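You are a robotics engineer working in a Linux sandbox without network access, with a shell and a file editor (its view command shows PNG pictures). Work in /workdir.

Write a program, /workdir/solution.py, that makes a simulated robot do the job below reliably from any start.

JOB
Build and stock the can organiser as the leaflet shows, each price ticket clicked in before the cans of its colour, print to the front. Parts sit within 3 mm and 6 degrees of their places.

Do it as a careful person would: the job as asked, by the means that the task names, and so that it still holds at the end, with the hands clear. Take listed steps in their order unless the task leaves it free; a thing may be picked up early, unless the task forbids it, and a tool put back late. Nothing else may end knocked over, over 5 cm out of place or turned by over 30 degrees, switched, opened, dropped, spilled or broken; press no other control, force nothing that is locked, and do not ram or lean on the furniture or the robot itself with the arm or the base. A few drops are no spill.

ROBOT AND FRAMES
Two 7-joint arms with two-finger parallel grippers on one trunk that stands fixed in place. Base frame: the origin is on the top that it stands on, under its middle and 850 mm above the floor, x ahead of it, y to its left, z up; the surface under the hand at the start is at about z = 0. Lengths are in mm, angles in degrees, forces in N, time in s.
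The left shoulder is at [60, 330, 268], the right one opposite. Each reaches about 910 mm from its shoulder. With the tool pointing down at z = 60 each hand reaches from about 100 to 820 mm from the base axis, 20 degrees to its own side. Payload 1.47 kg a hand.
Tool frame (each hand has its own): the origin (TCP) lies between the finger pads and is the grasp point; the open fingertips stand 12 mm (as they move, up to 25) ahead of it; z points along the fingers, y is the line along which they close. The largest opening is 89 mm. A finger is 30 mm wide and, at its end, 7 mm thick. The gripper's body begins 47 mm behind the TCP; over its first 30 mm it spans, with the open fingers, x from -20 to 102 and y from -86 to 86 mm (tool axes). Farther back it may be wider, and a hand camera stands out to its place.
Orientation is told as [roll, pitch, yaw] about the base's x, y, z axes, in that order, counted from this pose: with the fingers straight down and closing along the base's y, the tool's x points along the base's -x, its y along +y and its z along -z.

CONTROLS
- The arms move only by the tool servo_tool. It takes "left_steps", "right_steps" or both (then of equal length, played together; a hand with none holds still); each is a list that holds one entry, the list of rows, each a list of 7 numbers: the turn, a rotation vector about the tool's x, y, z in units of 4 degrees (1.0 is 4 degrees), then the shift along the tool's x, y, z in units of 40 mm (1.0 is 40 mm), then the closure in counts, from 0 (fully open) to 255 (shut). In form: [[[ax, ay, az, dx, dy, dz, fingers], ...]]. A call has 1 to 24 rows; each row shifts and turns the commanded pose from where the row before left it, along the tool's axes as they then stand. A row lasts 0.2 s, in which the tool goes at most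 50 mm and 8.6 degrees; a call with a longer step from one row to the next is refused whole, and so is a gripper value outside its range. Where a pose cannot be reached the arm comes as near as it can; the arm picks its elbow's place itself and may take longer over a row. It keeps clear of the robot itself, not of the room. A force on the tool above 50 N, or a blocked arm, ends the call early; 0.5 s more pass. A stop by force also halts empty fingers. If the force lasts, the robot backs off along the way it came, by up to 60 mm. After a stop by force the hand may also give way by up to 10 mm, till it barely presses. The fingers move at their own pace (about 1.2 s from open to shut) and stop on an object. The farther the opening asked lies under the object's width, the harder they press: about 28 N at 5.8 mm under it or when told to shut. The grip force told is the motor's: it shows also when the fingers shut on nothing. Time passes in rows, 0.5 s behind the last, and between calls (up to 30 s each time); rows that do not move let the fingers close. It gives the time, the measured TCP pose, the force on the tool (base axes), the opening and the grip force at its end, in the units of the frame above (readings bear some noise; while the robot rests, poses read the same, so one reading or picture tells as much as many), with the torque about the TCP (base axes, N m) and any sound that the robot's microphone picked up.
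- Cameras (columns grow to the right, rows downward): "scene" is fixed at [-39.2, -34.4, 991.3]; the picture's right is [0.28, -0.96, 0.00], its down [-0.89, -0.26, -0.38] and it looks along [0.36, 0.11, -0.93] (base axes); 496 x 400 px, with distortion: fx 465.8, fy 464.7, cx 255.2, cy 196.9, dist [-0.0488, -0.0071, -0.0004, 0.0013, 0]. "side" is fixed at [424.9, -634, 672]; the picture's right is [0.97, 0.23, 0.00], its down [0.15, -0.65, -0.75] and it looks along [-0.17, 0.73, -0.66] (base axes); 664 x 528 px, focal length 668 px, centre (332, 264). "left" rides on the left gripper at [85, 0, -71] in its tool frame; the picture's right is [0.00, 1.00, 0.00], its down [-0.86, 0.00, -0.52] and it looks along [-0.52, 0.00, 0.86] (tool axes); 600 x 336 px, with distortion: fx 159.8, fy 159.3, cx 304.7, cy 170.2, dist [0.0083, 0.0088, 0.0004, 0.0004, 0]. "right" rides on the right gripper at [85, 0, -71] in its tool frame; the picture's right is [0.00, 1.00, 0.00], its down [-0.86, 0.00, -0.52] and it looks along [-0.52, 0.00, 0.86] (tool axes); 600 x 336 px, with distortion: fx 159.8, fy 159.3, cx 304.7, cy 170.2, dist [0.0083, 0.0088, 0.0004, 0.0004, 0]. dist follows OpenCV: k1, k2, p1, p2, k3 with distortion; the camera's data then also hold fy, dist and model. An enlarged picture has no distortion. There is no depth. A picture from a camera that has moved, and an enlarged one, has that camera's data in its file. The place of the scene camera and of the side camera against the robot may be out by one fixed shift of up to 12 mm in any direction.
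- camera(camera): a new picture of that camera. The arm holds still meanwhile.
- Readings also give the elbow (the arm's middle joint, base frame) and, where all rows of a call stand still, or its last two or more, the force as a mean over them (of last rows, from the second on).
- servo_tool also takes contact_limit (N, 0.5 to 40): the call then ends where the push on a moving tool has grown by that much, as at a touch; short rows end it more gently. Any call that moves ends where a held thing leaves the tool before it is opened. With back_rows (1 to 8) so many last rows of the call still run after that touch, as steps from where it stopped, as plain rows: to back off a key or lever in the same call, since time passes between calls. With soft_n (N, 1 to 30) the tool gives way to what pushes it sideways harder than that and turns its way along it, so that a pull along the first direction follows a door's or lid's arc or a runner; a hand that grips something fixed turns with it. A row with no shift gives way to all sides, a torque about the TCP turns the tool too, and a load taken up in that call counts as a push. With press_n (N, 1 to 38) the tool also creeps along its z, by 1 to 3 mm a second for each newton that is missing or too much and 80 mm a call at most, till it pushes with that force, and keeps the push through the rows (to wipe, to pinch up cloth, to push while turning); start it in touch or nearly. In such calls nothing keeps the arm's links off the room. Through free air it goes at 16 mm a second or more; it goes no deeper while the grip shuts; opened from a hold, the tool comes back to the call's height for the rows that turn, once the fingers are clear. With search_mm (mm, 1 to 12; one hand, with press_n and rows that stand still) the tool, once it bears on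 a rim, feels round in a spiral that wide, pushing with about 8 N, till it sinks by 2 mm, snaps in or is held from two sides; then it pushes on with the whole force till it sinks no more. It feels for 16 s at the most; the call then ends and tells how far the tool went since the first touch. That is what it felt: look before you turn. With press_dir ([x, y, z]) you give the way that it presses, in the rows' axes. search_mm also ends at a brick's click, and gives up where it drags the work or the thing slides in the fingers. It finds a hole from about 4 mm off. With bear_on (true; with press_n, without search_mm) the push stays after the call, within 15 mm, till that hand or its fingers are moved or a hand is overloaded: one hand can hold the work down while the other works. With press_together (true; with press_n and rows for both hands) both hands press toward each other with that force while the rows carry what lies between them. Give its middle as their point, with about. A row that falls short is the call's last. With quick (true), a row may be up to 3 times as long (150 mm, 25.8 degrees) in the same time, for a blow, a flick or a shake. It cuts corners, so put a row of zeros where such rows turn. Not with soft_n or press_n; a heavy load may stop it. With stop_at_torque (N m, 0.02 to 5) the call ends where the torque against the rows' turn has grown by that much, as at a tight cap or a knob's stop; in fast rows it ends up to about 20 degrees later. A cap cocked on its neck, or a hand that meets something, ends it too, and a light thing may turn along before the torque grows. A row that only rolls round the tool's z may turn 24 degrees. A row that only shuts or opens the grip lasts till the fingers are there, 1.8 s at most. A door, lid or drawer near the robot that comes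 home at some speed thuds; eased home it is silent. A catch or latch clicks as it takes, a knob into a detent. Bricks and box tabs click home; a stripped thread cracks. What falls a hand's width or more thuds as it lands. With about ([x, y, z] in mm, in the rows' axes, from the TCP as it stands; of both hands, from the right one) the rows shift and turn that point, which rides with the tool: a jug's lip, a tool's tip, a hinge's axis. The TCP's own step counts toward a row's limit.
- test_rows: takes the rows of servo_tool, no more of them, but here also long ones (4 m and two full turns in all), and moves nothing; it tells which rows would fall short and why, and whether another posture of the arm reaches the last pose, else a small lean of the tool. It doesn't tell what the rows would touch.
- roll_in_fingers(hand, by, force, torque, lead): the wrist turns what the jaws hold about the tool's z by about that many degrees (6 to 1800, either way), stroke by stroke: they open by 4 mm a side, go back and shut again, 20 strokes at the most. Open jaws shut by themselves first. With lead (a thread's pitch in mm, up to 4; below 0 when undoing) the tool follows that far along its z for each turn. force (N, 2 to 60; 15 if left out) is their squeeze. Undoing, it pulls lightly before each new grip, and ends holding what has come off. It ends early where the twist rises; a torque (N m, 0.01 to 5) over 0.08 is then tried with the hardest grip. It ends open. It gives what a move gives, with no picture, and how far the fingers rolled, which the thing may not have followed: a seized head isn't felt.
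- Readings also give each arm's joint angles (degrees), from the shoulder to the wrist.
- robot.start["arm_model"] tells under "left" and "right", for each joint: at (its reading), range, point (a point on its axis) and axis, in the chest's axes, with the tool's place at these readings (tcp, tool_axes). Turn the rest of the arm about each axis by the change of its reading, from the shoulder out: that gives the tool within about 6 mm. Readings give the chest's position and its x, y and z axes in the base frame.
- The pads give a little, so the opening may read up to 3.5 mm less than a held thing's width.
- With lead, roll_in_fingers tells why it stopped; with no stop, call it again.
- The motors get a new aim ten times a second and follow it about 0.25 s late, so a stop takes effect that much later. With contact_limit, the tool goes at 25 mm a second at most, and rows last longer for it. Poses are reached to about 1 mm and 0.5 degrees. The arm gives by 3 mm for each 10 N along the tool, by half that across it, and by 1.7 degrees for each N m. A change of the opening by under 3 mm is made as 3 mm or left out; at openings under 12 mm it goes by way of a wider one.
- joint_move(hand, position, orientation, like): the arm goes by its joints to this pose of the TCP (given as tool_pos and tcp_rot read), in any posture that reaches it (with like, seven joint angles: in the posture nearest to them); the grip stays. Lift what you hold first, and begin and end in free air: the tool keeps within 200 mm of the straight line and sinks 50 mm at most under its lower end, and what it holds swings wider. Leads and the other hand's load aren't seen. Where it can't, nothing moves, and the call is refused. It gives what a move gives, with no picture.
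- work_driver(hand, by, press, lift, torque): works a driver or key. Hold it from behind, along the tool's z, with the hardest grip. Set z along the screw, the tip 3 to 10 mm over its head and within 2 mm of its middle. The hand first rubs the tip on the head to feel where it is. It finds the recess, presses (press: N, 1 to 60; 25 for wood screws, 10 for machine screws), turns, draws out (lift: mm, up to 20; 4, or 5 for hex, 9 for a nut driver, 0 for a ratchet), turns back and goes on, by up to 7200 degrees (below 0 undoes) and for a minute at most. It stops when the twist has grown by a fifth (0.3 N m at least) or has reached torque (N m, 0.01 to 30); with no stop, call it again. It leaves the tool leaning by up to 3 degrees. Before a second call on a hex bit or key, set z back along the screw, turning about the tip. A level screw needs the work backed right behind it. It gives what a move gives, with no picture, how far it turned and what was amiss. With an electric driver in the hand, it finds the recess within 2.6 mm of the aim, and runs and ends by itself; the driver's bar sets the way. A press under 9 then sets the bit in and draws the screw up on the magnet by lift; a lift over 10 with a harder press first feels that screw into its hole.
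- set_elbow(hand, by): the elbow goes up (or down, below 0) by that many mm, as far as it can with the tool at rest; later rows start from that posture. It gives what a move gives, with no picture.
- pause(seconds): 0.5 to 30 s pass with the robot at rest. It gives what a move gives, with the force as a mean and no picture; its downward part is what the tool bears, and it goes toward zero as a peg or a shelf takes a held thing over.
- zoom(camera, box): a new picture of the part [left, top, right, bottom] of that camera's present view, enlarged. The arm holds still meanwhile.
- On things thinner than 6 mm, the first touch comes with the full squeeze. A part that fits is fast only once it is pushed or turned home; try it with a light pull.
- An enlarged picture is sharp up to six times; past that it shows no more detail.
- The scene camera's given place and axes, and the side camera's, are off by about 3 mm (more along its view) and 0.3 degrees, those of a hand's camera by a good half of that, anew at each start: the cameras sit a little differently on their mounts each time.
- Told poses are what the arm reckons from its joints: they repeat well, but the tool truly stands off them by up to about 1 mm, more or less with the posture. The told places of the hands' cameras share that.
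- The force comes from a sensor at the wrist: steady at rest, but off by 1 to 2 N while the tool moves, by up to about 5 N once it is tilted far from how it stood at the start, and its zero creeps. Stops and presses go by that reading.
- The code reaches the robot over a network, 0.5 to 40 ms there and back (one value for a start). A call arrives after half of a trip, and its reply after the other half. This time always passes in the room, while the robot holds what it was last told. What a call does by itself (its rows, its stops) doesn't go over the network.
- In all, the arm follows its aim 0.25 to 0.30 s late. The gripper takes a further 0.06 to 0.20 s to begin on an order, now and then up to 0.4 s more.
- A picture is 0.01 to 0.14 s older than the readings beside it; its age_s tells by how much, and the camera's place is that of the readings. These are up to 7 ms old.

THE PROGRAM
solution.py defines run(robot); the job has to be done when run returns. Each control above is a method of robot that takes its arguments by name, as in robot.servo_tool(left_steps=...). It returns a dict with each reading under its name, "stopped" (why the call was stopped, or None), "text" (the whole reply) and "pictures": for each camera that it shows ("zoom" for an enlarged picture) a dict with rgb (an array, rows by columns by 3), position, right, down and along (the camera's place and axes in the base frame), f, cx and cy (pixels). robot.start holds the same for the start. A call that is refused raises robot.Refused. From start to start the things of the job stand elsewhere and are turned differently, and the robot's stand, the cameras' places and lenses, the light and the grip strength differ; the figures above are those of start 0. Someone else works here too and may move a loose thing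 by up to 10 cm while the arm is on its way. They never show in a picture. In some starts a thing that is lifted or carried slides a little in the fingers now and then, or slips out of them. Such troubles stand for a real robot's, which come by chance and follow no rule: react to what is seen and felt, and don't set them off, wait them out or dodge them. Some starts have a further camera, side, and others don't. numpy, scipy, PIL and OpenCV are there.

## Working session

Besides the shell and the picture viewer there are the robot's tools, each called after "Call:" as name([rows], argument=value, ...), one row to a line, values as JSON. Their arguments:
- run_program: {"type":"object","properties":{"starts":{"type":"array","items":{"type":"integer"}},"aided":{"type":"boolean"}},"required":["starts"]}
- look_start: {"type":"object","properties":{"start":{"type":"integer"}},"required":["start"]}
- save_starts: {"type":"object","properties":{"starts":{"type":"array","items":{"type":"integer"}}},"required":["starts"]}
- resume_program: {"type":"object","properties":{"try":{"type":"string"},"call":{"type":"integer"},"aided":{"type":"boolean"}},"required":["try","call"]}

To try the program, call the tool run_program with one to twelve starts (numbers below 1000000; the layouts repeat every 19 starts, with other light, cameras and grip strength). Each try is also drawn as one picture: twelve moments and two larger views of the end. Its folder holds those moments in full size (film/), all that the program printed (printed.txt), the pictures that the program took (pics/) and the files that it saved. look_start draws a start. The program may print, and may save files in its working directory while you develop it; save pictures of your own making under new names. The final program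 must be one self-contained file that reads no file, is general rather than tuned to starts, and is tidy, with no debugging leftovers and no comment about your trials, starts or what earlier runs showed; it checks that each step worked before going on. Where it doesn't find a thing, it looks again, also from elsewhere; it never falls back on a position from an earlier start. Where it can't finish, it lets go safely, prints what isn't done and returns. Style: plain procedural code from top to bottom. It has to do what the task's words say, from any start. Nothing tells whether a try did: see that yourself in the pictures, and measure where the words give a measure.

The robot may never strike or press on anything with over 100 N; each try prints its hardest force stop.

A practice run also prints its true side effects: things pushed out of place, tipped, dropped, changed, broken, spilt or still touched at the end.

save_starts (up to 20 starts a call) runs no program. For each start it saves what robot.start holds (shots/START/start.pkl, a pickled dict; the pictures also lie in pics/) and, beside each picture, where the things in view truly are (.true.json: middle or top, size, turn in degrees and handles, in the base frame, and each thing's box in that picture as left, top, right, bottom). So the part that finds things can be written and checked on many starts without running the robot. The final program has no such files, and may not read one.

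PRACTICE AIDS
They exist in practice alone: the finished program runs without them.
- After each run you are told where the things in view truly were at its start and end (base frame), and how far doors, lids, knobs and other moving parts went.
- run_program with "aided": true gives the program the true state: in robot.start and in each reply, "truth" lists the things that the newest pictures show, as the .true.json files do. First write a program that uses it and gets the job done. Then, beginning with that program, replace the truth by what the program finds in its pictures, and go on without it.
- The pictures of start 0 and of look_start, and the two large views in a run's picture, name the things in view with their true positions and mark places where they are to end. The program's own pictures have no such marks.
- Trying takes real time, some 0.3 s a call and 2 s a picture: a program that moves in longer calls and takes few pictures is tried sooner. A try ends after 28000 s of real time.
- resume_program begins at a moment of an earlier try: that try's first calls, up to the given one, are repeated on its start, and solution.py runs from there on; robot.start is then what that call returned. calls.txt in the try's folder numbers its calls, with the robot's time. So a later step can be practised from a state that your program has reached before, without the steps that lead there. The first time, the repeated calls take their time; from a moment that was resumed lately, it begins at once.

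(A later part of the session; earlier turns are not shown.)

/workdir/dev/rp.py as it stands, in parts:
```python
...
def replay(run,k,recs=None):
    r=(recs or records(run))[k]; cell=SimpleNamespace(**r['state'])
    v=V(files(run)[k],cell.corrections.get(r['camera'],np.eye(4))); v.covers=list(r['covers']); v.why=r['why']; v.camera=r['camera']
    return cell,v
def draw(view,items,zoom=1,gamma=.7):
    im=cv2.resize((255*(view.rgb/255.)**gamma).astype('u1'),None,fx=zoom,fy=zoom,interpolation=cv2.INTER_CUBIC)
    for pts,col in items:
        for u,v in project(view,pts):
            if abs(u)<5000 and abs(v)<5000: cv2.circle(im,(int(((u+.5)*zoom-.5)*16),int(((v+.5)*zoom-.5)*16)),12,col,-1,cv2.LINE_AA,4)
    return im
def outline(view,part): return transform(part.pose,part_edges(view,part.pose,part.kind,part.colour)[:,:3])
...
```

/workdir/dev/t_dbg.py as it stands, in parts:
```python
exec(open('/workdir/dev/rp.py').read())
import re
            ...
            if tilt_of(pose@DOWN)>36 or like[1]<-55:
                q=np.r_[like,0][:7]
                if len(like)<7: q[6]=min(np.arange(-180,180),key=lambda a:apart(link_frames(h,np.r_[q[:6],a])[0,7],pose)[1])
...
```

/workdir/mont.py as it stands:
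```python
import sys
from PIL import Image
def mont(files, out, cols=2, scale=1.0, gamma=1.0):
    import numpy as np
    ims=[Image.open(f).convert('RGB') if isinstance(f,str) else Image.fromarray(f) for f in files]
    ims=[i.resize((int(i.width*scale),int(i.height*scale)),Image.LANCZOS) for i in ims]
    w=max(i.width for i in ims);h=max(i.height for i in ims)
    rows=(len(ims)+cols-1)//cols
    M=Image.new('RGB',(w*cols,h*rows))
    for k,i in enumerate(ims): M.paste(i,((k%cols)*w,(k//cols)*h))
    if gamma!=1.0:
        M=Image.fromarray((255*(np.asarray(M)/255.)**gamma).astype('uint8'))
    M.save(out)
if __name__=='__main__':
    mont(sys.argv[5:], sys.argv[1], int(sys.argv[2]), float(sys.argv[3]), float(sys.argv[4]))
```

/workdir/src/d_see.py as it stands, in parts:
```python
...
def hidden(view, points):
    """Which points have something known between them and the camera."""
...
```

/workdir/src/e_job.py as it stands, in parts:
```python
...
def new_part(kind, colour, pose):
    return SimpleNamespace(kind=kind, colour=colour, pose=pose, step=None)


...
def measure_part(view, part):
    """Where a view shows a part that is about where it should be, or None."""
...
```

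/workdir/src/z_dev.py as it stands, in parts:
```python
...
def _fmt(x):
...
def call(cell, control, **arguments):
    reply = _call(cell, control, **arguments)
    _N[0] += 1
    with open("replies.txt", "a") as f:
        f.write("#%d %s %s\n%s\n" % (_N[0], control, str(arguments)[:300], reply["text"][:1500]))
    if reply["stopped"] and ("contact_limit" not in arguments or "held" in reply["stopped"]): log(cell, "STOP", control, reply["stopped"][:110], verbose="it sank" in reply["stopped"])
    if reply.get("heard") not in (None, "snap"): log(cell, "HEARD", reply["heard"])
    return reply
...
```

```bash
cd /workdir && sed -i 's/q=np.r_\[like,0\]\[:7\]/q=np.r_[like,J[h][len(like):]][:7]/' dev/t_dbg.py && python3 dev/t_dbg.py; sed -i 's/str(arguments)\[:300\]/str(arguments)[:420]/' src/z_dev.py
```

```text
start0 156 l [ 24. -59.   1. 158.   1.  81.  -5.] err   0 tilt 0 mast 60 own 97 idle 460 elbow [-145.  422.  464.] wrist [173. 272. 487.] 
start0 183 r [ 65. -53. -10. 150.  -1.  30. 133.] err   3 tilt 51 mast 60 own 141 idle 160 elbow [ -18. -515.  487.] wrist [ 167. -218.  516.] 
start0 186 l [ 52.  -2.  -8.  52.  23.  96. -95.] err  11 tilt 40 mast 60 own 255 idle 163 elbow [ 92. 302. 563.] wrist [246. 157. 843.] 
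start0 187 l [ 43.   0.  11.  35.  33.  96. -77.] err  23 tilt 55 mast 60 own 253 idle 232 elbow [ 92. 287. 561.] wrist [170. 181. 886.] BAD
start0 188 l [ 36. -24.   6.  73.  33.  85. -50.] err   0 tilt 52 mast 60 own 244 idle 204 elbow [  0. 367. 557.] wrist [148. 219. 839.] 
start0 189 l [ 30. -48.   1. 111.  33.  75. -23.] err   0 tilt 51 mast 60 own 204 idle 161 elbow [-98. 419. 504.] wrist [135. 278. 725.] 
start0 190 l [ 23. -72.  -4. 150.  33.  64.   4.] err   0 tilt 51 mast 60 own 124 idle 104 elbow [-179.  437.  410.] wrist [120. 325. 556.] 
start0 196 r [ 66. -39. -37. 129.   2.  52.  44.] err   1 tilt 39 mast 60 own 190 idle 222 elbow [  28. -482.  522.] wrist [ 320. -291.  562.] 
start0 284 l [  21.  -66.    6.  160.    6.   86. -127.] err   2 tilt 0 mast 60 own 49 idle 456 elbow [-173.  413.  434.] wrist [144. 270. 487.] 
start0 287 l [ 24. -70.   6. 161.   5.  89.  -4.] err   0 tilt 0 mast 60 own 60 idle 457 elbow [-178.  429.  416.] wrist [128. 274. 487.] 
start0 293 l [ 12. -65.   1. 160.   1.  85.  72.] err   1 tilt 0 mast 60 own 53 idle 453 elbow [-178.  380.  439.] wrist [161. 304. 487.] 
start0 301 r [ 85.  20. -65. 105.  -3. 104. -71.] err   2 tilt 42 mast 60 own 225 idle 148 elbow [ 118. -212.  535.] wrist [ 445. -102.  472.] 
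start0 314 r [ 52. -31.   3. 137.   7.  36. 114.] err   0 tilt 37 mast 60 own 171 idle 111 elbow [  -6. -410.  547.] wrist [ 197. -125.  522.] 
start0 315 r [ 41. -59.   2. 158.   7.  24. 140.] err   2 tilt 57 mast 60 own 114 idle 216 elbow [-110. -478.  462.] wrist [ 147. -240.  487.] 
start0 317 l [ 39. -15. -24. 105.  30.  87. -87.] err   0 tilt 36 mast 60 own 213 idle 166 elbow [ 50. 365. 563.] wrist [383. 277. 634.] 
start0 318 l [ 16. -25.  -7. 125.  56.  80. -41.] err   0 tilt 57 mast 60 own 177 idle 129 elbow [-12. 357. 556.] wrist [334. 298. 573.] 
start0 324 r [ 52. -46. -28. 134.   3.  48.  51.] err   2 tilt 45 mast 60 own 181 idle 177 elbow [ -30. -484.  506.] wrist [ 276. -324.  569.] 
start0 328 l [  6. -24.  -8. 148.  87.  89.  86.] err   0 tilt 90 mast 60 own 114 idle 452 elbow [-12. 344. 557.] wrist [317. 345. 432.] 
start0 330 r [  51.  -21.  -62.  106.   21.   93. -112.] err   0 tilt 40 mast 60 own 215 idle 367 elbow [  43. -425.  550.] wrist [ 386. -492.  590.] 
start0 331 r [  28.  -23.  -35.  127.   54.   91. -103.] err   0 tilt 68 mast 60 own 174 idle 227 elbow [   9. -392.  555.] wrist [ 359. -410.  524.] 
start0 332 r [  6. -24.  -8. 148.  87.  89. -94.] err   0 tilt 90 mast 60 own 114 idle 146 elbow [ -12. -344.  557.] wrist [ 317. -345.  432.] 
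start0 338 l [ 27. -16. -20. 123.  52.  91.  -5.] err   2 tilt 59 mast 60 own 181 idle 132 elbow [ 38. 361. 563.] wrist [384. 311. 532.] 
start0 341 r [ 42.  -8.  -2. 133.  49.  67. -58.] err   1 tilt 43 mast 60 own 163 idle 183 elbow [  70. -323.  565.] wrist [ 316. -112.  432.] 
start0 503 r [ 64. -53. -10. 151.  -0.  30. 132.] err   3 tilt 51 mast 60 own 138 idle 163 elbow [ -21. -516.  486.] wrist [ 167. -221.  513.] 
start0 506 l [ 22. -72.  -4. 149.  34.  66.   3.] err 104 tilt 51 mast 60 own 126 idle 111 elbow [-182.  429.  409.] wrist [118. 328. 560.] BAD
start0 508 r [ 64. -53. -10. 151.  -0.  30. 132.] err   4 tilt 51 mast 60 own 138 idle 164 elbow [ -21. -516.  486.] wrist [ 167. -221.  513.] 
start0 512 r [ 64. -53. -10. 151.  -0.  30. 132.] err   4 tilt 51 mast 60 own 138 idle 165 elbow [ -21. -516.  486.] wrist [ 167. -221.  513.] 
start0 515 l [ 22. -72.  -4. 149.  34.  66.   3.] err  76 tilt 51 mast 60 own 126 idle 112 elbow [-182.  429.  409.] wrist [118. 328. 560.] BAD
start0 516 l [ 52. -33. -18. 114.  47.  36. -96.] err   0 tilt 77 mast 60 own 196 idle 170 elbow [  1. 433. 541.] wrist [276. 250. 662.] 
start0 519 r [ 64. -53. -10. 151.  -0.  30. 132.] err   4 tilt 51 mast 60 own 138 idle 166 elbow [ -21. -516.  486.] wrist [ 167. -221.  513.] 
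start0 522 l [ 22. -72.  -4. 149.  34.  66.   3.] err 108 tilt 51 mast 60 own 126 idle 112 elbow [-182.  429.  409.] wrist [118. 328. 560.] BAD
start0 523 l [  61.  -39.  -18.  115.   69.   15. -115.] err  37 tilt 99 mast 60 own 190 idle 234 elbow [  4. 466. 527.] wrist [242. 254. 675.] BAD
start0 529 l [  61.  -39.  -18.  115.   67.   17. -115.] err   0 tilt 98 mast 60 own 191 idle 306 elbow [  4. 464. 528.] wrist [244. 254. 676.] 
start0 530 l [  49.  -21.  -18.  100.   36.   56. -125.] err   1 tilt 60 mast 60 own 218 idle 276 elbow [ 33. 387. 559.] wrist [315. 228. 697.] 
start0 532 r [ 79. -22. -37. 135.   8.  25.  53.] err   2 tilt 40 mast 60 own 176 idle 106 elbow [  78. -405.  555.] wrist [ 308. -154.  471.] 
start11 191 l [  21.  -56.  -14.  139.   -9.  106. -134.] err   0 tilt 10 mast 60 own 94 idle 459 elbow [-137.  420.  473.] wrist [192. 367. 584.] 
start11 192 l [  18.  -62.  -13.  143.  -12.   99. -140.] err   1 tilt 0 mast 60 own 96 idle 458 elbow [-161.  413.  449.] wrist [164. 372. 577.] 
start11 195 l [   7.  -63.  -12.  159.  -11.   84. -147.] err   0 tilt 0 mast 60 own 42 idle 456 elbow [-176.  369.  445.] wrist [172. 368. 487.] 
start11 198 l [-14. -67.   2. 160.   1.  86. -43.] err   0 tilt 0 mast 60 own 62 idle 435 elbow [-181.  269.  432.] wrist [157. 347. 487.] 
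start11 201 l [  2. -61.  -2. 159.  -2.  82. -59.] err   1 tilt 0 mast 60 own 73 idle 455 elbow [-171.  342.  455.] wrist [179. 336. 487.] 
start11 208 l [  5. -60. -20. 162. -19.  75.  30.] err   0 tilt 1 mast 60 own 98 idle 456 elbow [-165.  367.  459.] wrist [184. 400. 452.] 
start11 209 l [ 32. -66. -42. 168. -38.  74.  22.] err   2 tilt 1 mast 60 own 88 idle 465 elbow [-135.  494.  422.] wrist [201. 397. 394.] 
start11 217 l [ 39. -60. -28. 162. -22.  58.  56.] err   2 tilt 18 mast 60 own 116 idle 471 elbow [-104.  496.  453.] wrist [212. 343. 440.] 
start11 218 l [ 50. -56. -16. 156.  -8.  44.  92.] err   3 tilt 35 mast 60 own 127 idle 468 elbow [-68. 504. 473.] wrist [201. 278. 482.] 
start11 219 l [ 60. -52.  -5. 150.   5.  30. 129.] err   3 tilt 52 mast 60 own 137 idle 358 elbow [-35. 505. 490.] wrist [158. 213. 517.] 
start11 222 r [  60.  -56.  -42.  130.    1.   68. -143.] err   0 tilt 44 mast 60 own 187 idle 174 elbow [ -20. -538.  466.] wrist [ 294. -414.  565.] 
start11 223 r [  51.  -77.  -14.  153.    4.   54. -152.] err 131 tilt 52 mast 60 own 131 idle 98 elbow [-101. -552.  384.] wrist [ 138. -344.  537.] BAD
start11 232 r [ 14. -49.  -7. 143. -85. -41. -35.] err   0 tilt 93 mast 60 own 188 idle 292 elbow [-120. -381.  499.] wrist [ 223. -329.  550.] 
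start11 243 r [ 17. -38. -20. 147. -46. -21. -79.] err   0 tilt 88 mast 60 own 170 idle 354 elbow [ -72. -389.  528.] wrist [ 276. -371.  482.] 
start11 244 r [ 37. -30. -46. 127. -32.  17. -95.] err   0 tilt 59 mast 60 own 205 idle 463 elbow [  -9. -429.  540.] wrist [ 341. -453.  529.] 
start14 68 l [ -57.  -62.   26.  163.   23.   77. -140.] err   4 tilt 0 mast 44 own 47 idle 360 elbow [-48. 119. 448.] wrist [200. 368. 443.] 
start14 89 l [ -55.  -61.   23.  162.   31.   88. -139.] err   4 tilt 15 mast 52 own 38 idle 371 elbow [-56. 129. 454.] wrist [200. 369. 449.] 
start14 125 l [ 11. -57.   1. 142.   1.  94. 162.] err   0 tilt 0 mast 60 own 102 idle 462 elbow [-152.  369.  473.] wrist [176. 300. 577.] 
start14 128 l [ 12. -58.   2. 158.   1.  81. 162.] err   2 tilt 0 mast 60 own 49 idle 462 elbow [-157.  374.  467.] wrist [185. 297. 487.] 
start14 131 l [ 19. -63.  -3. 159.  -2.  84.  48.] err   1 tilt 0 mast 60 own 77 idle 464 elbow [-163.  410.  448.] wrist [169. 304. 487.] 
start14 143 l [-24. -59.   5. 157.   3.  78.  54.] err   0 tilt 3 mast 60 own 95 idle 435 elbow [-143.  235.  463.] wrist [183. 362. 490.] 
start14 144 l [-31. -58.   1. 157.   1.  80.   0.] err   0 tilt 0 mast 60 own 102 idle 433 elbow [-128.  217.  469.] wrist [176. 392. 487.] 
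start14 166 l [ 27. -80.  -4. 163.  -4.  97.  26.] err   1 tilt 0 mast 60 own 35 idle 468 elbow [-187.  461.  370.] wrist [112. 319. 487.] 
start14 169 l [ 38. -79.   5. 163.   5.  96. -21.] err   0 tilt 0 mast 60 own 34 idle 434 elbow [-162.  497.  375.] wrist [ 91. 281. 487.] 
start14 267 r [ 60.  19. -32. 105.   9.  96. -93.] err   3 tilt 37 mast 60 own 221 idle 204 elbow [ 154. -223.  529.] wrist [453. -75. 420.] 
start14 334 l [  14.  -61.   -2.  144.   -2.   98. -137.] err   2 tilt 0 mast 60 own 100 idle 457 elbow [-164.  388.  455.] wrist [157. 317. 577.] 
start14 337 l [  31.  -72.  -10.  161.  -10.   91. -122.] err   0 tilt 0 mast 60 own 42 idle 464 elbow [-161.  475.  405.] wrist [147. 326. 487.] 
start14 340 l [ 14. -76.   1. 163.   1.  93. -15.] err   0 tilt 0 mast 60 own 44 idle 457 elbow [-203.  396.  390.] wrist [123. 310. 487.] 
start14 343 l [ 26. -60.   2. 158.   1.  81. -33.] err   0 tilt 0 mast 60 own 94 idle 461 elbow [-143.  429.  461.] wrist [168. 268. 487.] 
start14 346 l [ -4. -66.   1. 160.   1.  86.  57.] err   1 tilt 0 mast 60 own 55 idle 447 elbow [-187.  313.  433.] wrist [159. 333. 487.] 
start15 7 l [-27. -22. -20. 153.  21.  98.  12.] err   0 tilt 57 mast 60 own 61 idle 261 elbow [ -3. 318. 559.] wrist [228. 519. 386.] 
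start15 8 l [ 11. -17. -48. 130.  14.  97. -35.] err   1 tilt 44 mast 60 own 182 idle 302 elbow [ 16. 378. 558.] wrist [301. 560. 465.] 
start15 179 l [ 32. -44.  -4. 150.   3.  35. 138.] err   0 tilt 39 mast 60 own 139 idle 471 elbow [-80. 420. 515.] wrist [226. 249. 495.] 
start15 180 l [ 61. -51.  -5. 149.   3.  30. 131.] err   3 tilt 52 mast 60 own 141 idle 349 elbow [-30. 505. 492.] wrist [158. 209. 522.] 
start15 183 r [  62.  -55.  -45.  131.    0.   67. -143.] err   0 tilt 43 mast 60 own 187 idle 164 elbow [  -8. -540.  468.] wrist [ 306. -409.  554.] 
start15 184 r [  53.  -77.  -15.  153.    2.   53. -150.] err  24 tilt 52 mast 60 own 130 idle 88 elbow [ -92. -557.  385.] wrist [ 142. -340.  531.] BAD
start15 190 l [ 67. -38. -35. 128.   4.  52.  43.] err   1 tilt 39 mast 60 own 191 idle 200 elbow [ 30. 475. 526.] wrist [317. 278. 568.] 
start15 231 l [ 24. -75. -47. 164. -45.  86. -76.] err   1 tilt 0 mast 60 own 96 idle 461 elbow [-174.  477.  378.] wrist [175. 455. 408.] 
start15 238 l [ 57. -68. -50. 160. -46.  81. -50.] err   2 tilt 0 mast 60 own 114 idle 490 elbow [-49. 568. 409.] wrist [247. 381. 410.] 
start15 318 l [ 61. -69. -12. 156.  -1.  41.  14.] err   1 tilt 51 mast 60 own 123 idle 398 elbow [-56. 557. 422.] wrist [147. 284. 510.] 
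start15 321 r [ 65. -47. -40. 128.   0.  61. -19.] err   2 tilt 40 mast 60 own 192 idle 200 elbow [  12. -512.  498.] wrist [ 315. -351.  573.] 
start15 322 r [ 59. -63. -12. 149.   3.  43.  35.] err   2 tilt 51 mast 60 own 142 idle 76 elbow [ -55. -539.  445.] wrist [ 160. -281.  545.] 
start15 328 l [ 66. -50. -39. 132.  -1.  59. -33.] err   0 tilt 41 mast 60 own 185 idle 150 elbow [  9. 525. 487.] wrist [300. 342. 558.] 
start15 470 l [ 57. -83. -25. 159.  -2.  49. 116.] err  50 tilt 58 mast 60 own 117 idle 486 elbow [-76. 582. 351.] wrist [162. 365. 494.] BAD
start15 473 r [ 71. -44. -40. 131.  -3.  48. -74.] err   1 tilt 42 mast 60 own 188 idle 203 elbow [  36. -506.  507.] wrist [ 316. -298.  551.] 
start15 474 r [ 69. -57. -14. 154.   1.  25. -51.] err   1 tilt 58 mast 60 own 130 idle 122 elbow [  -6. -538.  471.] wrist [ 168. -234.  501.] 
start15 480 l [ 34. -53. -33. 131.  30.  77.  10.] err   0 tilt 58 mast 60 own 174 idle 199 elbow [-95. 468. 481.] wrist [240. 447. 584.] 
start15 481 l [ 57. -35. -62. 108.  10.  87. -57.] err   1 tilt 40 mast 60 own 216 idle 307 elbow [ 18. 478. 523.] wrist [360. 523. 589.] 
start15 523 l [  59.  -78.  -41.  158.  -40.   93. -137.] err   1 tilt 0 mast 60 own 37 idle 489 elbow [-53. 586. 370.] wrist [222. 384. 453.] 
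start4 61 l [ 15. -63.   2. 166.   1.  77. -15.] err   0 tilt 0 mast 60 own 76 idle 463 elbow [-168.  390.  449.] wrist [169. 295. 447.] 
start4 108 l [  -5.  -58.  -20.  163.  -18.   74. -101.] err   0 tilt 0 mast 60 own 93 idle 453 elbow [-161.  329.  467.] wrist [177. 419. 443.] 
start4 120 l [  -5.  -58.  -20.  163.  -18.   74. -101.] err   0 tilt 0 mast 60 own 92 idle 453 elbow [-162.  329.  467.] wrist [177. 419. 443.] 
start4 123 l [   7.  -57.  -19.  140.  -16.   96. -155.] err   1 tilt 0 mast 60 own 108 idle 462 elbow [-154.  376.  470.] wrist [176. 427. 577.] 
start4 126 l [  -2.  -56.  -19.  155.  -16.   80. -161.] err   1 tilt 0 mast 60 own 60 idle 456 elbow [-154.  338.  474.] wrist [186. 423. 487.] 
start4 129 l [-33. -56.   2. 157.   2.  79. -62.] err   0 tilt 0 mast 60 own 89 idle 433 elbow [-120.  212.  474.] wrist [179. 397. 487.] 
start4 157 l [-23. -55.  -3. 156.  -2.  79.   6.] err   0 tilt 0 mast 60 own 110 idle 438 elbow [-135.  250.  478.] wrist [184. 397. 487.] 
start4 167 l [  28.  -69.  -51.  163.  -45.   81. -164.] err   1 tilt 2 mast 60 own 65 idle 468 elbow [-152.  487.  406.] wrist [197. 455. 396.] 
start4 176 l [ 38. -69. -38. 161. -30.  68. -62.] err   1 tilt 17 mast 60 own 123 idle 475 elbow [-124.  515.  411.] wrist [207. 401. 441.] 
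start4 177 l [ 48. -69. -25. 159. -15.  54.  39.] err   2 tilt 35 mast 60 own 124 idle 485 elbow [-94. 536. 419.] wrist [192. 340. 479.] 
start4 178 l [ 58. -68. -12. 157.   1.  40. 140.] err   4 tilt 52 mast 60 own 122 idle 414 elbow [-63. 552. 424.] wrist [151. 286. 508.] 
start4 181 r [ 66. -48. -42. 128.  -1.  61. -18.] err   2 tilt 40 mast 60 own 191 idle 208 elbow [  16. -519.  494.] wrist [ 317. -355.  567.] 
start4 182 r [ 59. -66. -11. 150.   0.  44.  37.] err   2 tilt 52 mast 60 own 140 idle 114 elbow [ -58. -549.  432.] wrist [ 150. -288.  543.] 
start4 190 r [ 61. -28.  -4. 129.   4.  34.  17.] err   1 tilt 44 mast 60 own 188 idle 108 elbow [  20. -410.  552.] wrist [ 211. -116.  560.] 
start4 191 r [ 62.  -1.   2. 105.   4.  38.  -1.] err   1 tilt 37 mast 60 own 223 idle 63 elbow [  82. -286.  562.] wrist [237.  30. 554.] 
start4 213 l [  6. -74. -49. 165. -62.  83. -92.] err   0 tilt 15 mast 60 own 100 idle 458 elbow [-206.  397.  383.] wrist [133. 485. 399.] 
start4 220 l [ 27. -59. -22. 164. -34.  78. -64.] err   0 tilt 14 mast 60 own 89 idle 464 elbow [-133.  450.  461.] wrist [204. 351. 436.] 
start4 258 l [-26. -58.  -3. 157.  -2.  80. -87.] err   0 tilt 0 mast 60 own 77 idle 431 elbow [-138.  235.  469.] wrist [172. 399. 487.] 
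start4 261 l [-47. -58.   1. 158.   1.  80.  14.] err   0 tilt 0 mast 60 own 101 idle 417 elbow [-90. 168. 468.] wrist [153. 422. 487.] 
start7 84 l [ -38.  -55.   10.  163.   22.   81. -126.] err   3 tilt 15 mast 60 own 63 idle 435 elbow [-101.  192.  477.] wrist [193. 382. 446.] 
start7 126 r [ 88.  41. -52.  90.  -0. 103. -82.] err   4 tilt 49 mast 60 own 240 idle 113 elbow [ 109. -116.  469.] wrist [386.  85. 391.] 
start7 131 l [  21.  -55.   -5.  142.   -4.   94. -132.] err   1 tilt 0 mast 60 own 123 idle 462 elbow [-135.  410.  478.] wrist [187. 310. 577.] 
start7 134 l [  14.  -57.   -3.  157.   -2.   80. -137.] err   1 tilt 0 mast 60 own 74 idle 460 elbow [-149.  385.  473.] wrist [194. 309. 487.] 
start7 137 l [  9. -61.   2. 159.   1.  82. -20.] err   0 tilt 0 mast 60 own 91 idle 459 elbow [-169.  365.  455.] wrist [176. 305. 487.] 
```

```bash
cd /workdir && cat > dev/v_m.py <<'E'
exec(open('/workdir/dev/rp.py').read())
from PIL import Image
ims=[]
for a in sys.argv[2:]:
    run,k,step=a.split(':'); cell,v=replay(run,int(k)); part=[p for p in cell.parts if p.step==int(step)][0]
    pose=measure_part(v,part); print(a,_fmt(part.pose),_fmt(pose),v.share)
    p=new_part(part.kind,part.colour,pose); o=outline(v,p); hid=hidden(v,o)
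    ims.append(draw(v,[(o[~hid],(0,255,255)),(o[hid],(255,255,0))],1,.7))
n=int(sys.argv[1]); ims+=[ims[0]*0]*(-len(ims)%n)
Image.fromarray(np.vstack([np.hstack(ims[j:j+n]) for j in range(0,len(ims),n)])).save('v/a.png')
E
python3 dev/v_m.py 2 026_start11:36:2 026_start14:61:2; grep -h check runs/026_*/log.txt | awk '{ if ($(NF-1)+0>1.6) print }' | sed 's/  */ /g'; show(){ grep -v '~' runs/$1/log.txt | sed -n '/FORCED/,$p' | grep -E '[A-Z]{4}|fallen|reached|spotted|taker|inspect' | sed 's/  */ /g' | cut -c1-150; }; show 026_start15
```

```text
026_start11:36:2 <393.3 168.9 18.0|-93.5> <392.6 163.8 18.0|-93.3> 0.9814814814814815
026_start14:61:2 <397.1 167.4 18.0|89.5> <396.1 167.8 18.0|89.8> 0.967741935483871
 157 #138 v36 check <5.1 -0.4 0.0|0.2> 5.2 0.21
 288 #206 v53 check <-9.3 0.2 0.0|-179.9> 9.3 0.06
 349 #242 v57 check <6.3 -3.6 0.0|-179.6> 7.4 0.54
 127 #107 v25 FORCED DROP from 102.3 (-2.6 0.66 -0.00)
 127 #107 v25 SLIPPED OUT ()
 171 #142 v30 HEARD thud
 173 #144 v30 FORCED DROP from 103.6 (-3.5 1.4 -0.01)
 173 #144 v30 SLIPPED OUT (thud)
 177 #148 v31 LOST low stop green <245.8 582.4 16.0|-88.4> None (thud)
 199 #165 v36 spotted low stop green <246.8 592.6 18.4|128.4> 0.97 tilt 89.2 true d(0.40 0.10 -0.60) yaw 0 tilt 90 (0.97 0.95 0.95 0.45 0.35 0.32 0.30
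 199 #165 v36 3 low stop green left lean (fallen 1.9 1 52 6.6 8) cost 23.8 None
 218 #172 v37 reached -0.56 (-0.50 -0.60 2.3)
 222 #175 v37 NO DELIVERY None
 247 #186 v37 taker None (0.39 0.10 -0.25) true d(-0.90 -0.50 -0.40) yaw 0 tilt 53
 251 #189 v37 HANDED OVER True
 375 #285 v53 FORCED DROP from 84.3 (-0.88 -2.8 0.00)
 375 #285 v53 SLIPPED OUT ()
 378 #289 v54 LOST divider white <397.0 541.3 16.0|1.6> None ()
 397 #304 v59 spotted divider white <408.8 545.3 19.5|179.0> 0.95 tilt 90.6 true d(-0.20 -0.80 -1.2) yaw 0 tilt 90 (0.95 0.95 0.94 0.94 0.94 0.88 0.65
 397 #304 v59 7 divider white left lean (fallen 0.68 1 55 16.3 6) cost 21.1 None
 418 #311 v60 reached -2.2 (-2.4 0.90 6.6)
 423 #314 v60 NO DELIVERY None
 460 #324 v60 taker None (0.32 -0.20 0.21) true d(-0.20 0.10 -0.60) yaw 0 tilt 69
 464 #327 v60 HANDED OVER True
 542 #389 v72 inspect 0.88 (0.19 0.71 0.53 0.75 1.0 0.32 0.96 0.25 1.1 0.46)
 548 #392 v73 inspect 0.92 (0.24 4.5 0.08 0.94 0.05 0.24 0.68 0.06 0.10 0.47)
 596 #425 v78 HEARD thud
 598 #427 v78 FORCED DROP from 141.0 (-1.5 1.4 -0.00)
 598 #427 v78 SLIPPED OUT (snap thud)
 604 #431 v79 LOST ticket orange <245.1 -65.1 16.0|-94.2> None (snap thud)
 632 #452 v84 spotted ticket orange <254.9 -66.0 21.3|-94.1> 0.88 tilt 95.5 (0.88 0.88 0.87 0.87 0.87 0.85 0.84 0.84 0.84 0.82 0.82 0.75 0.28 0.27 0.2
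 632 #452 v84 17 ticket orange left lean (fallen 9.6 1 47.8 5.0 2) cost 28.9 None
 661 #464 v85 reached -4.0 (-0.80 1.6 4.9)
 666 #467 v85 NO DELIVERY None
 690 #476 v85 taker None (0.31 -0.35 0.33) 
 695 #479 v85 HANDED OVER True
```

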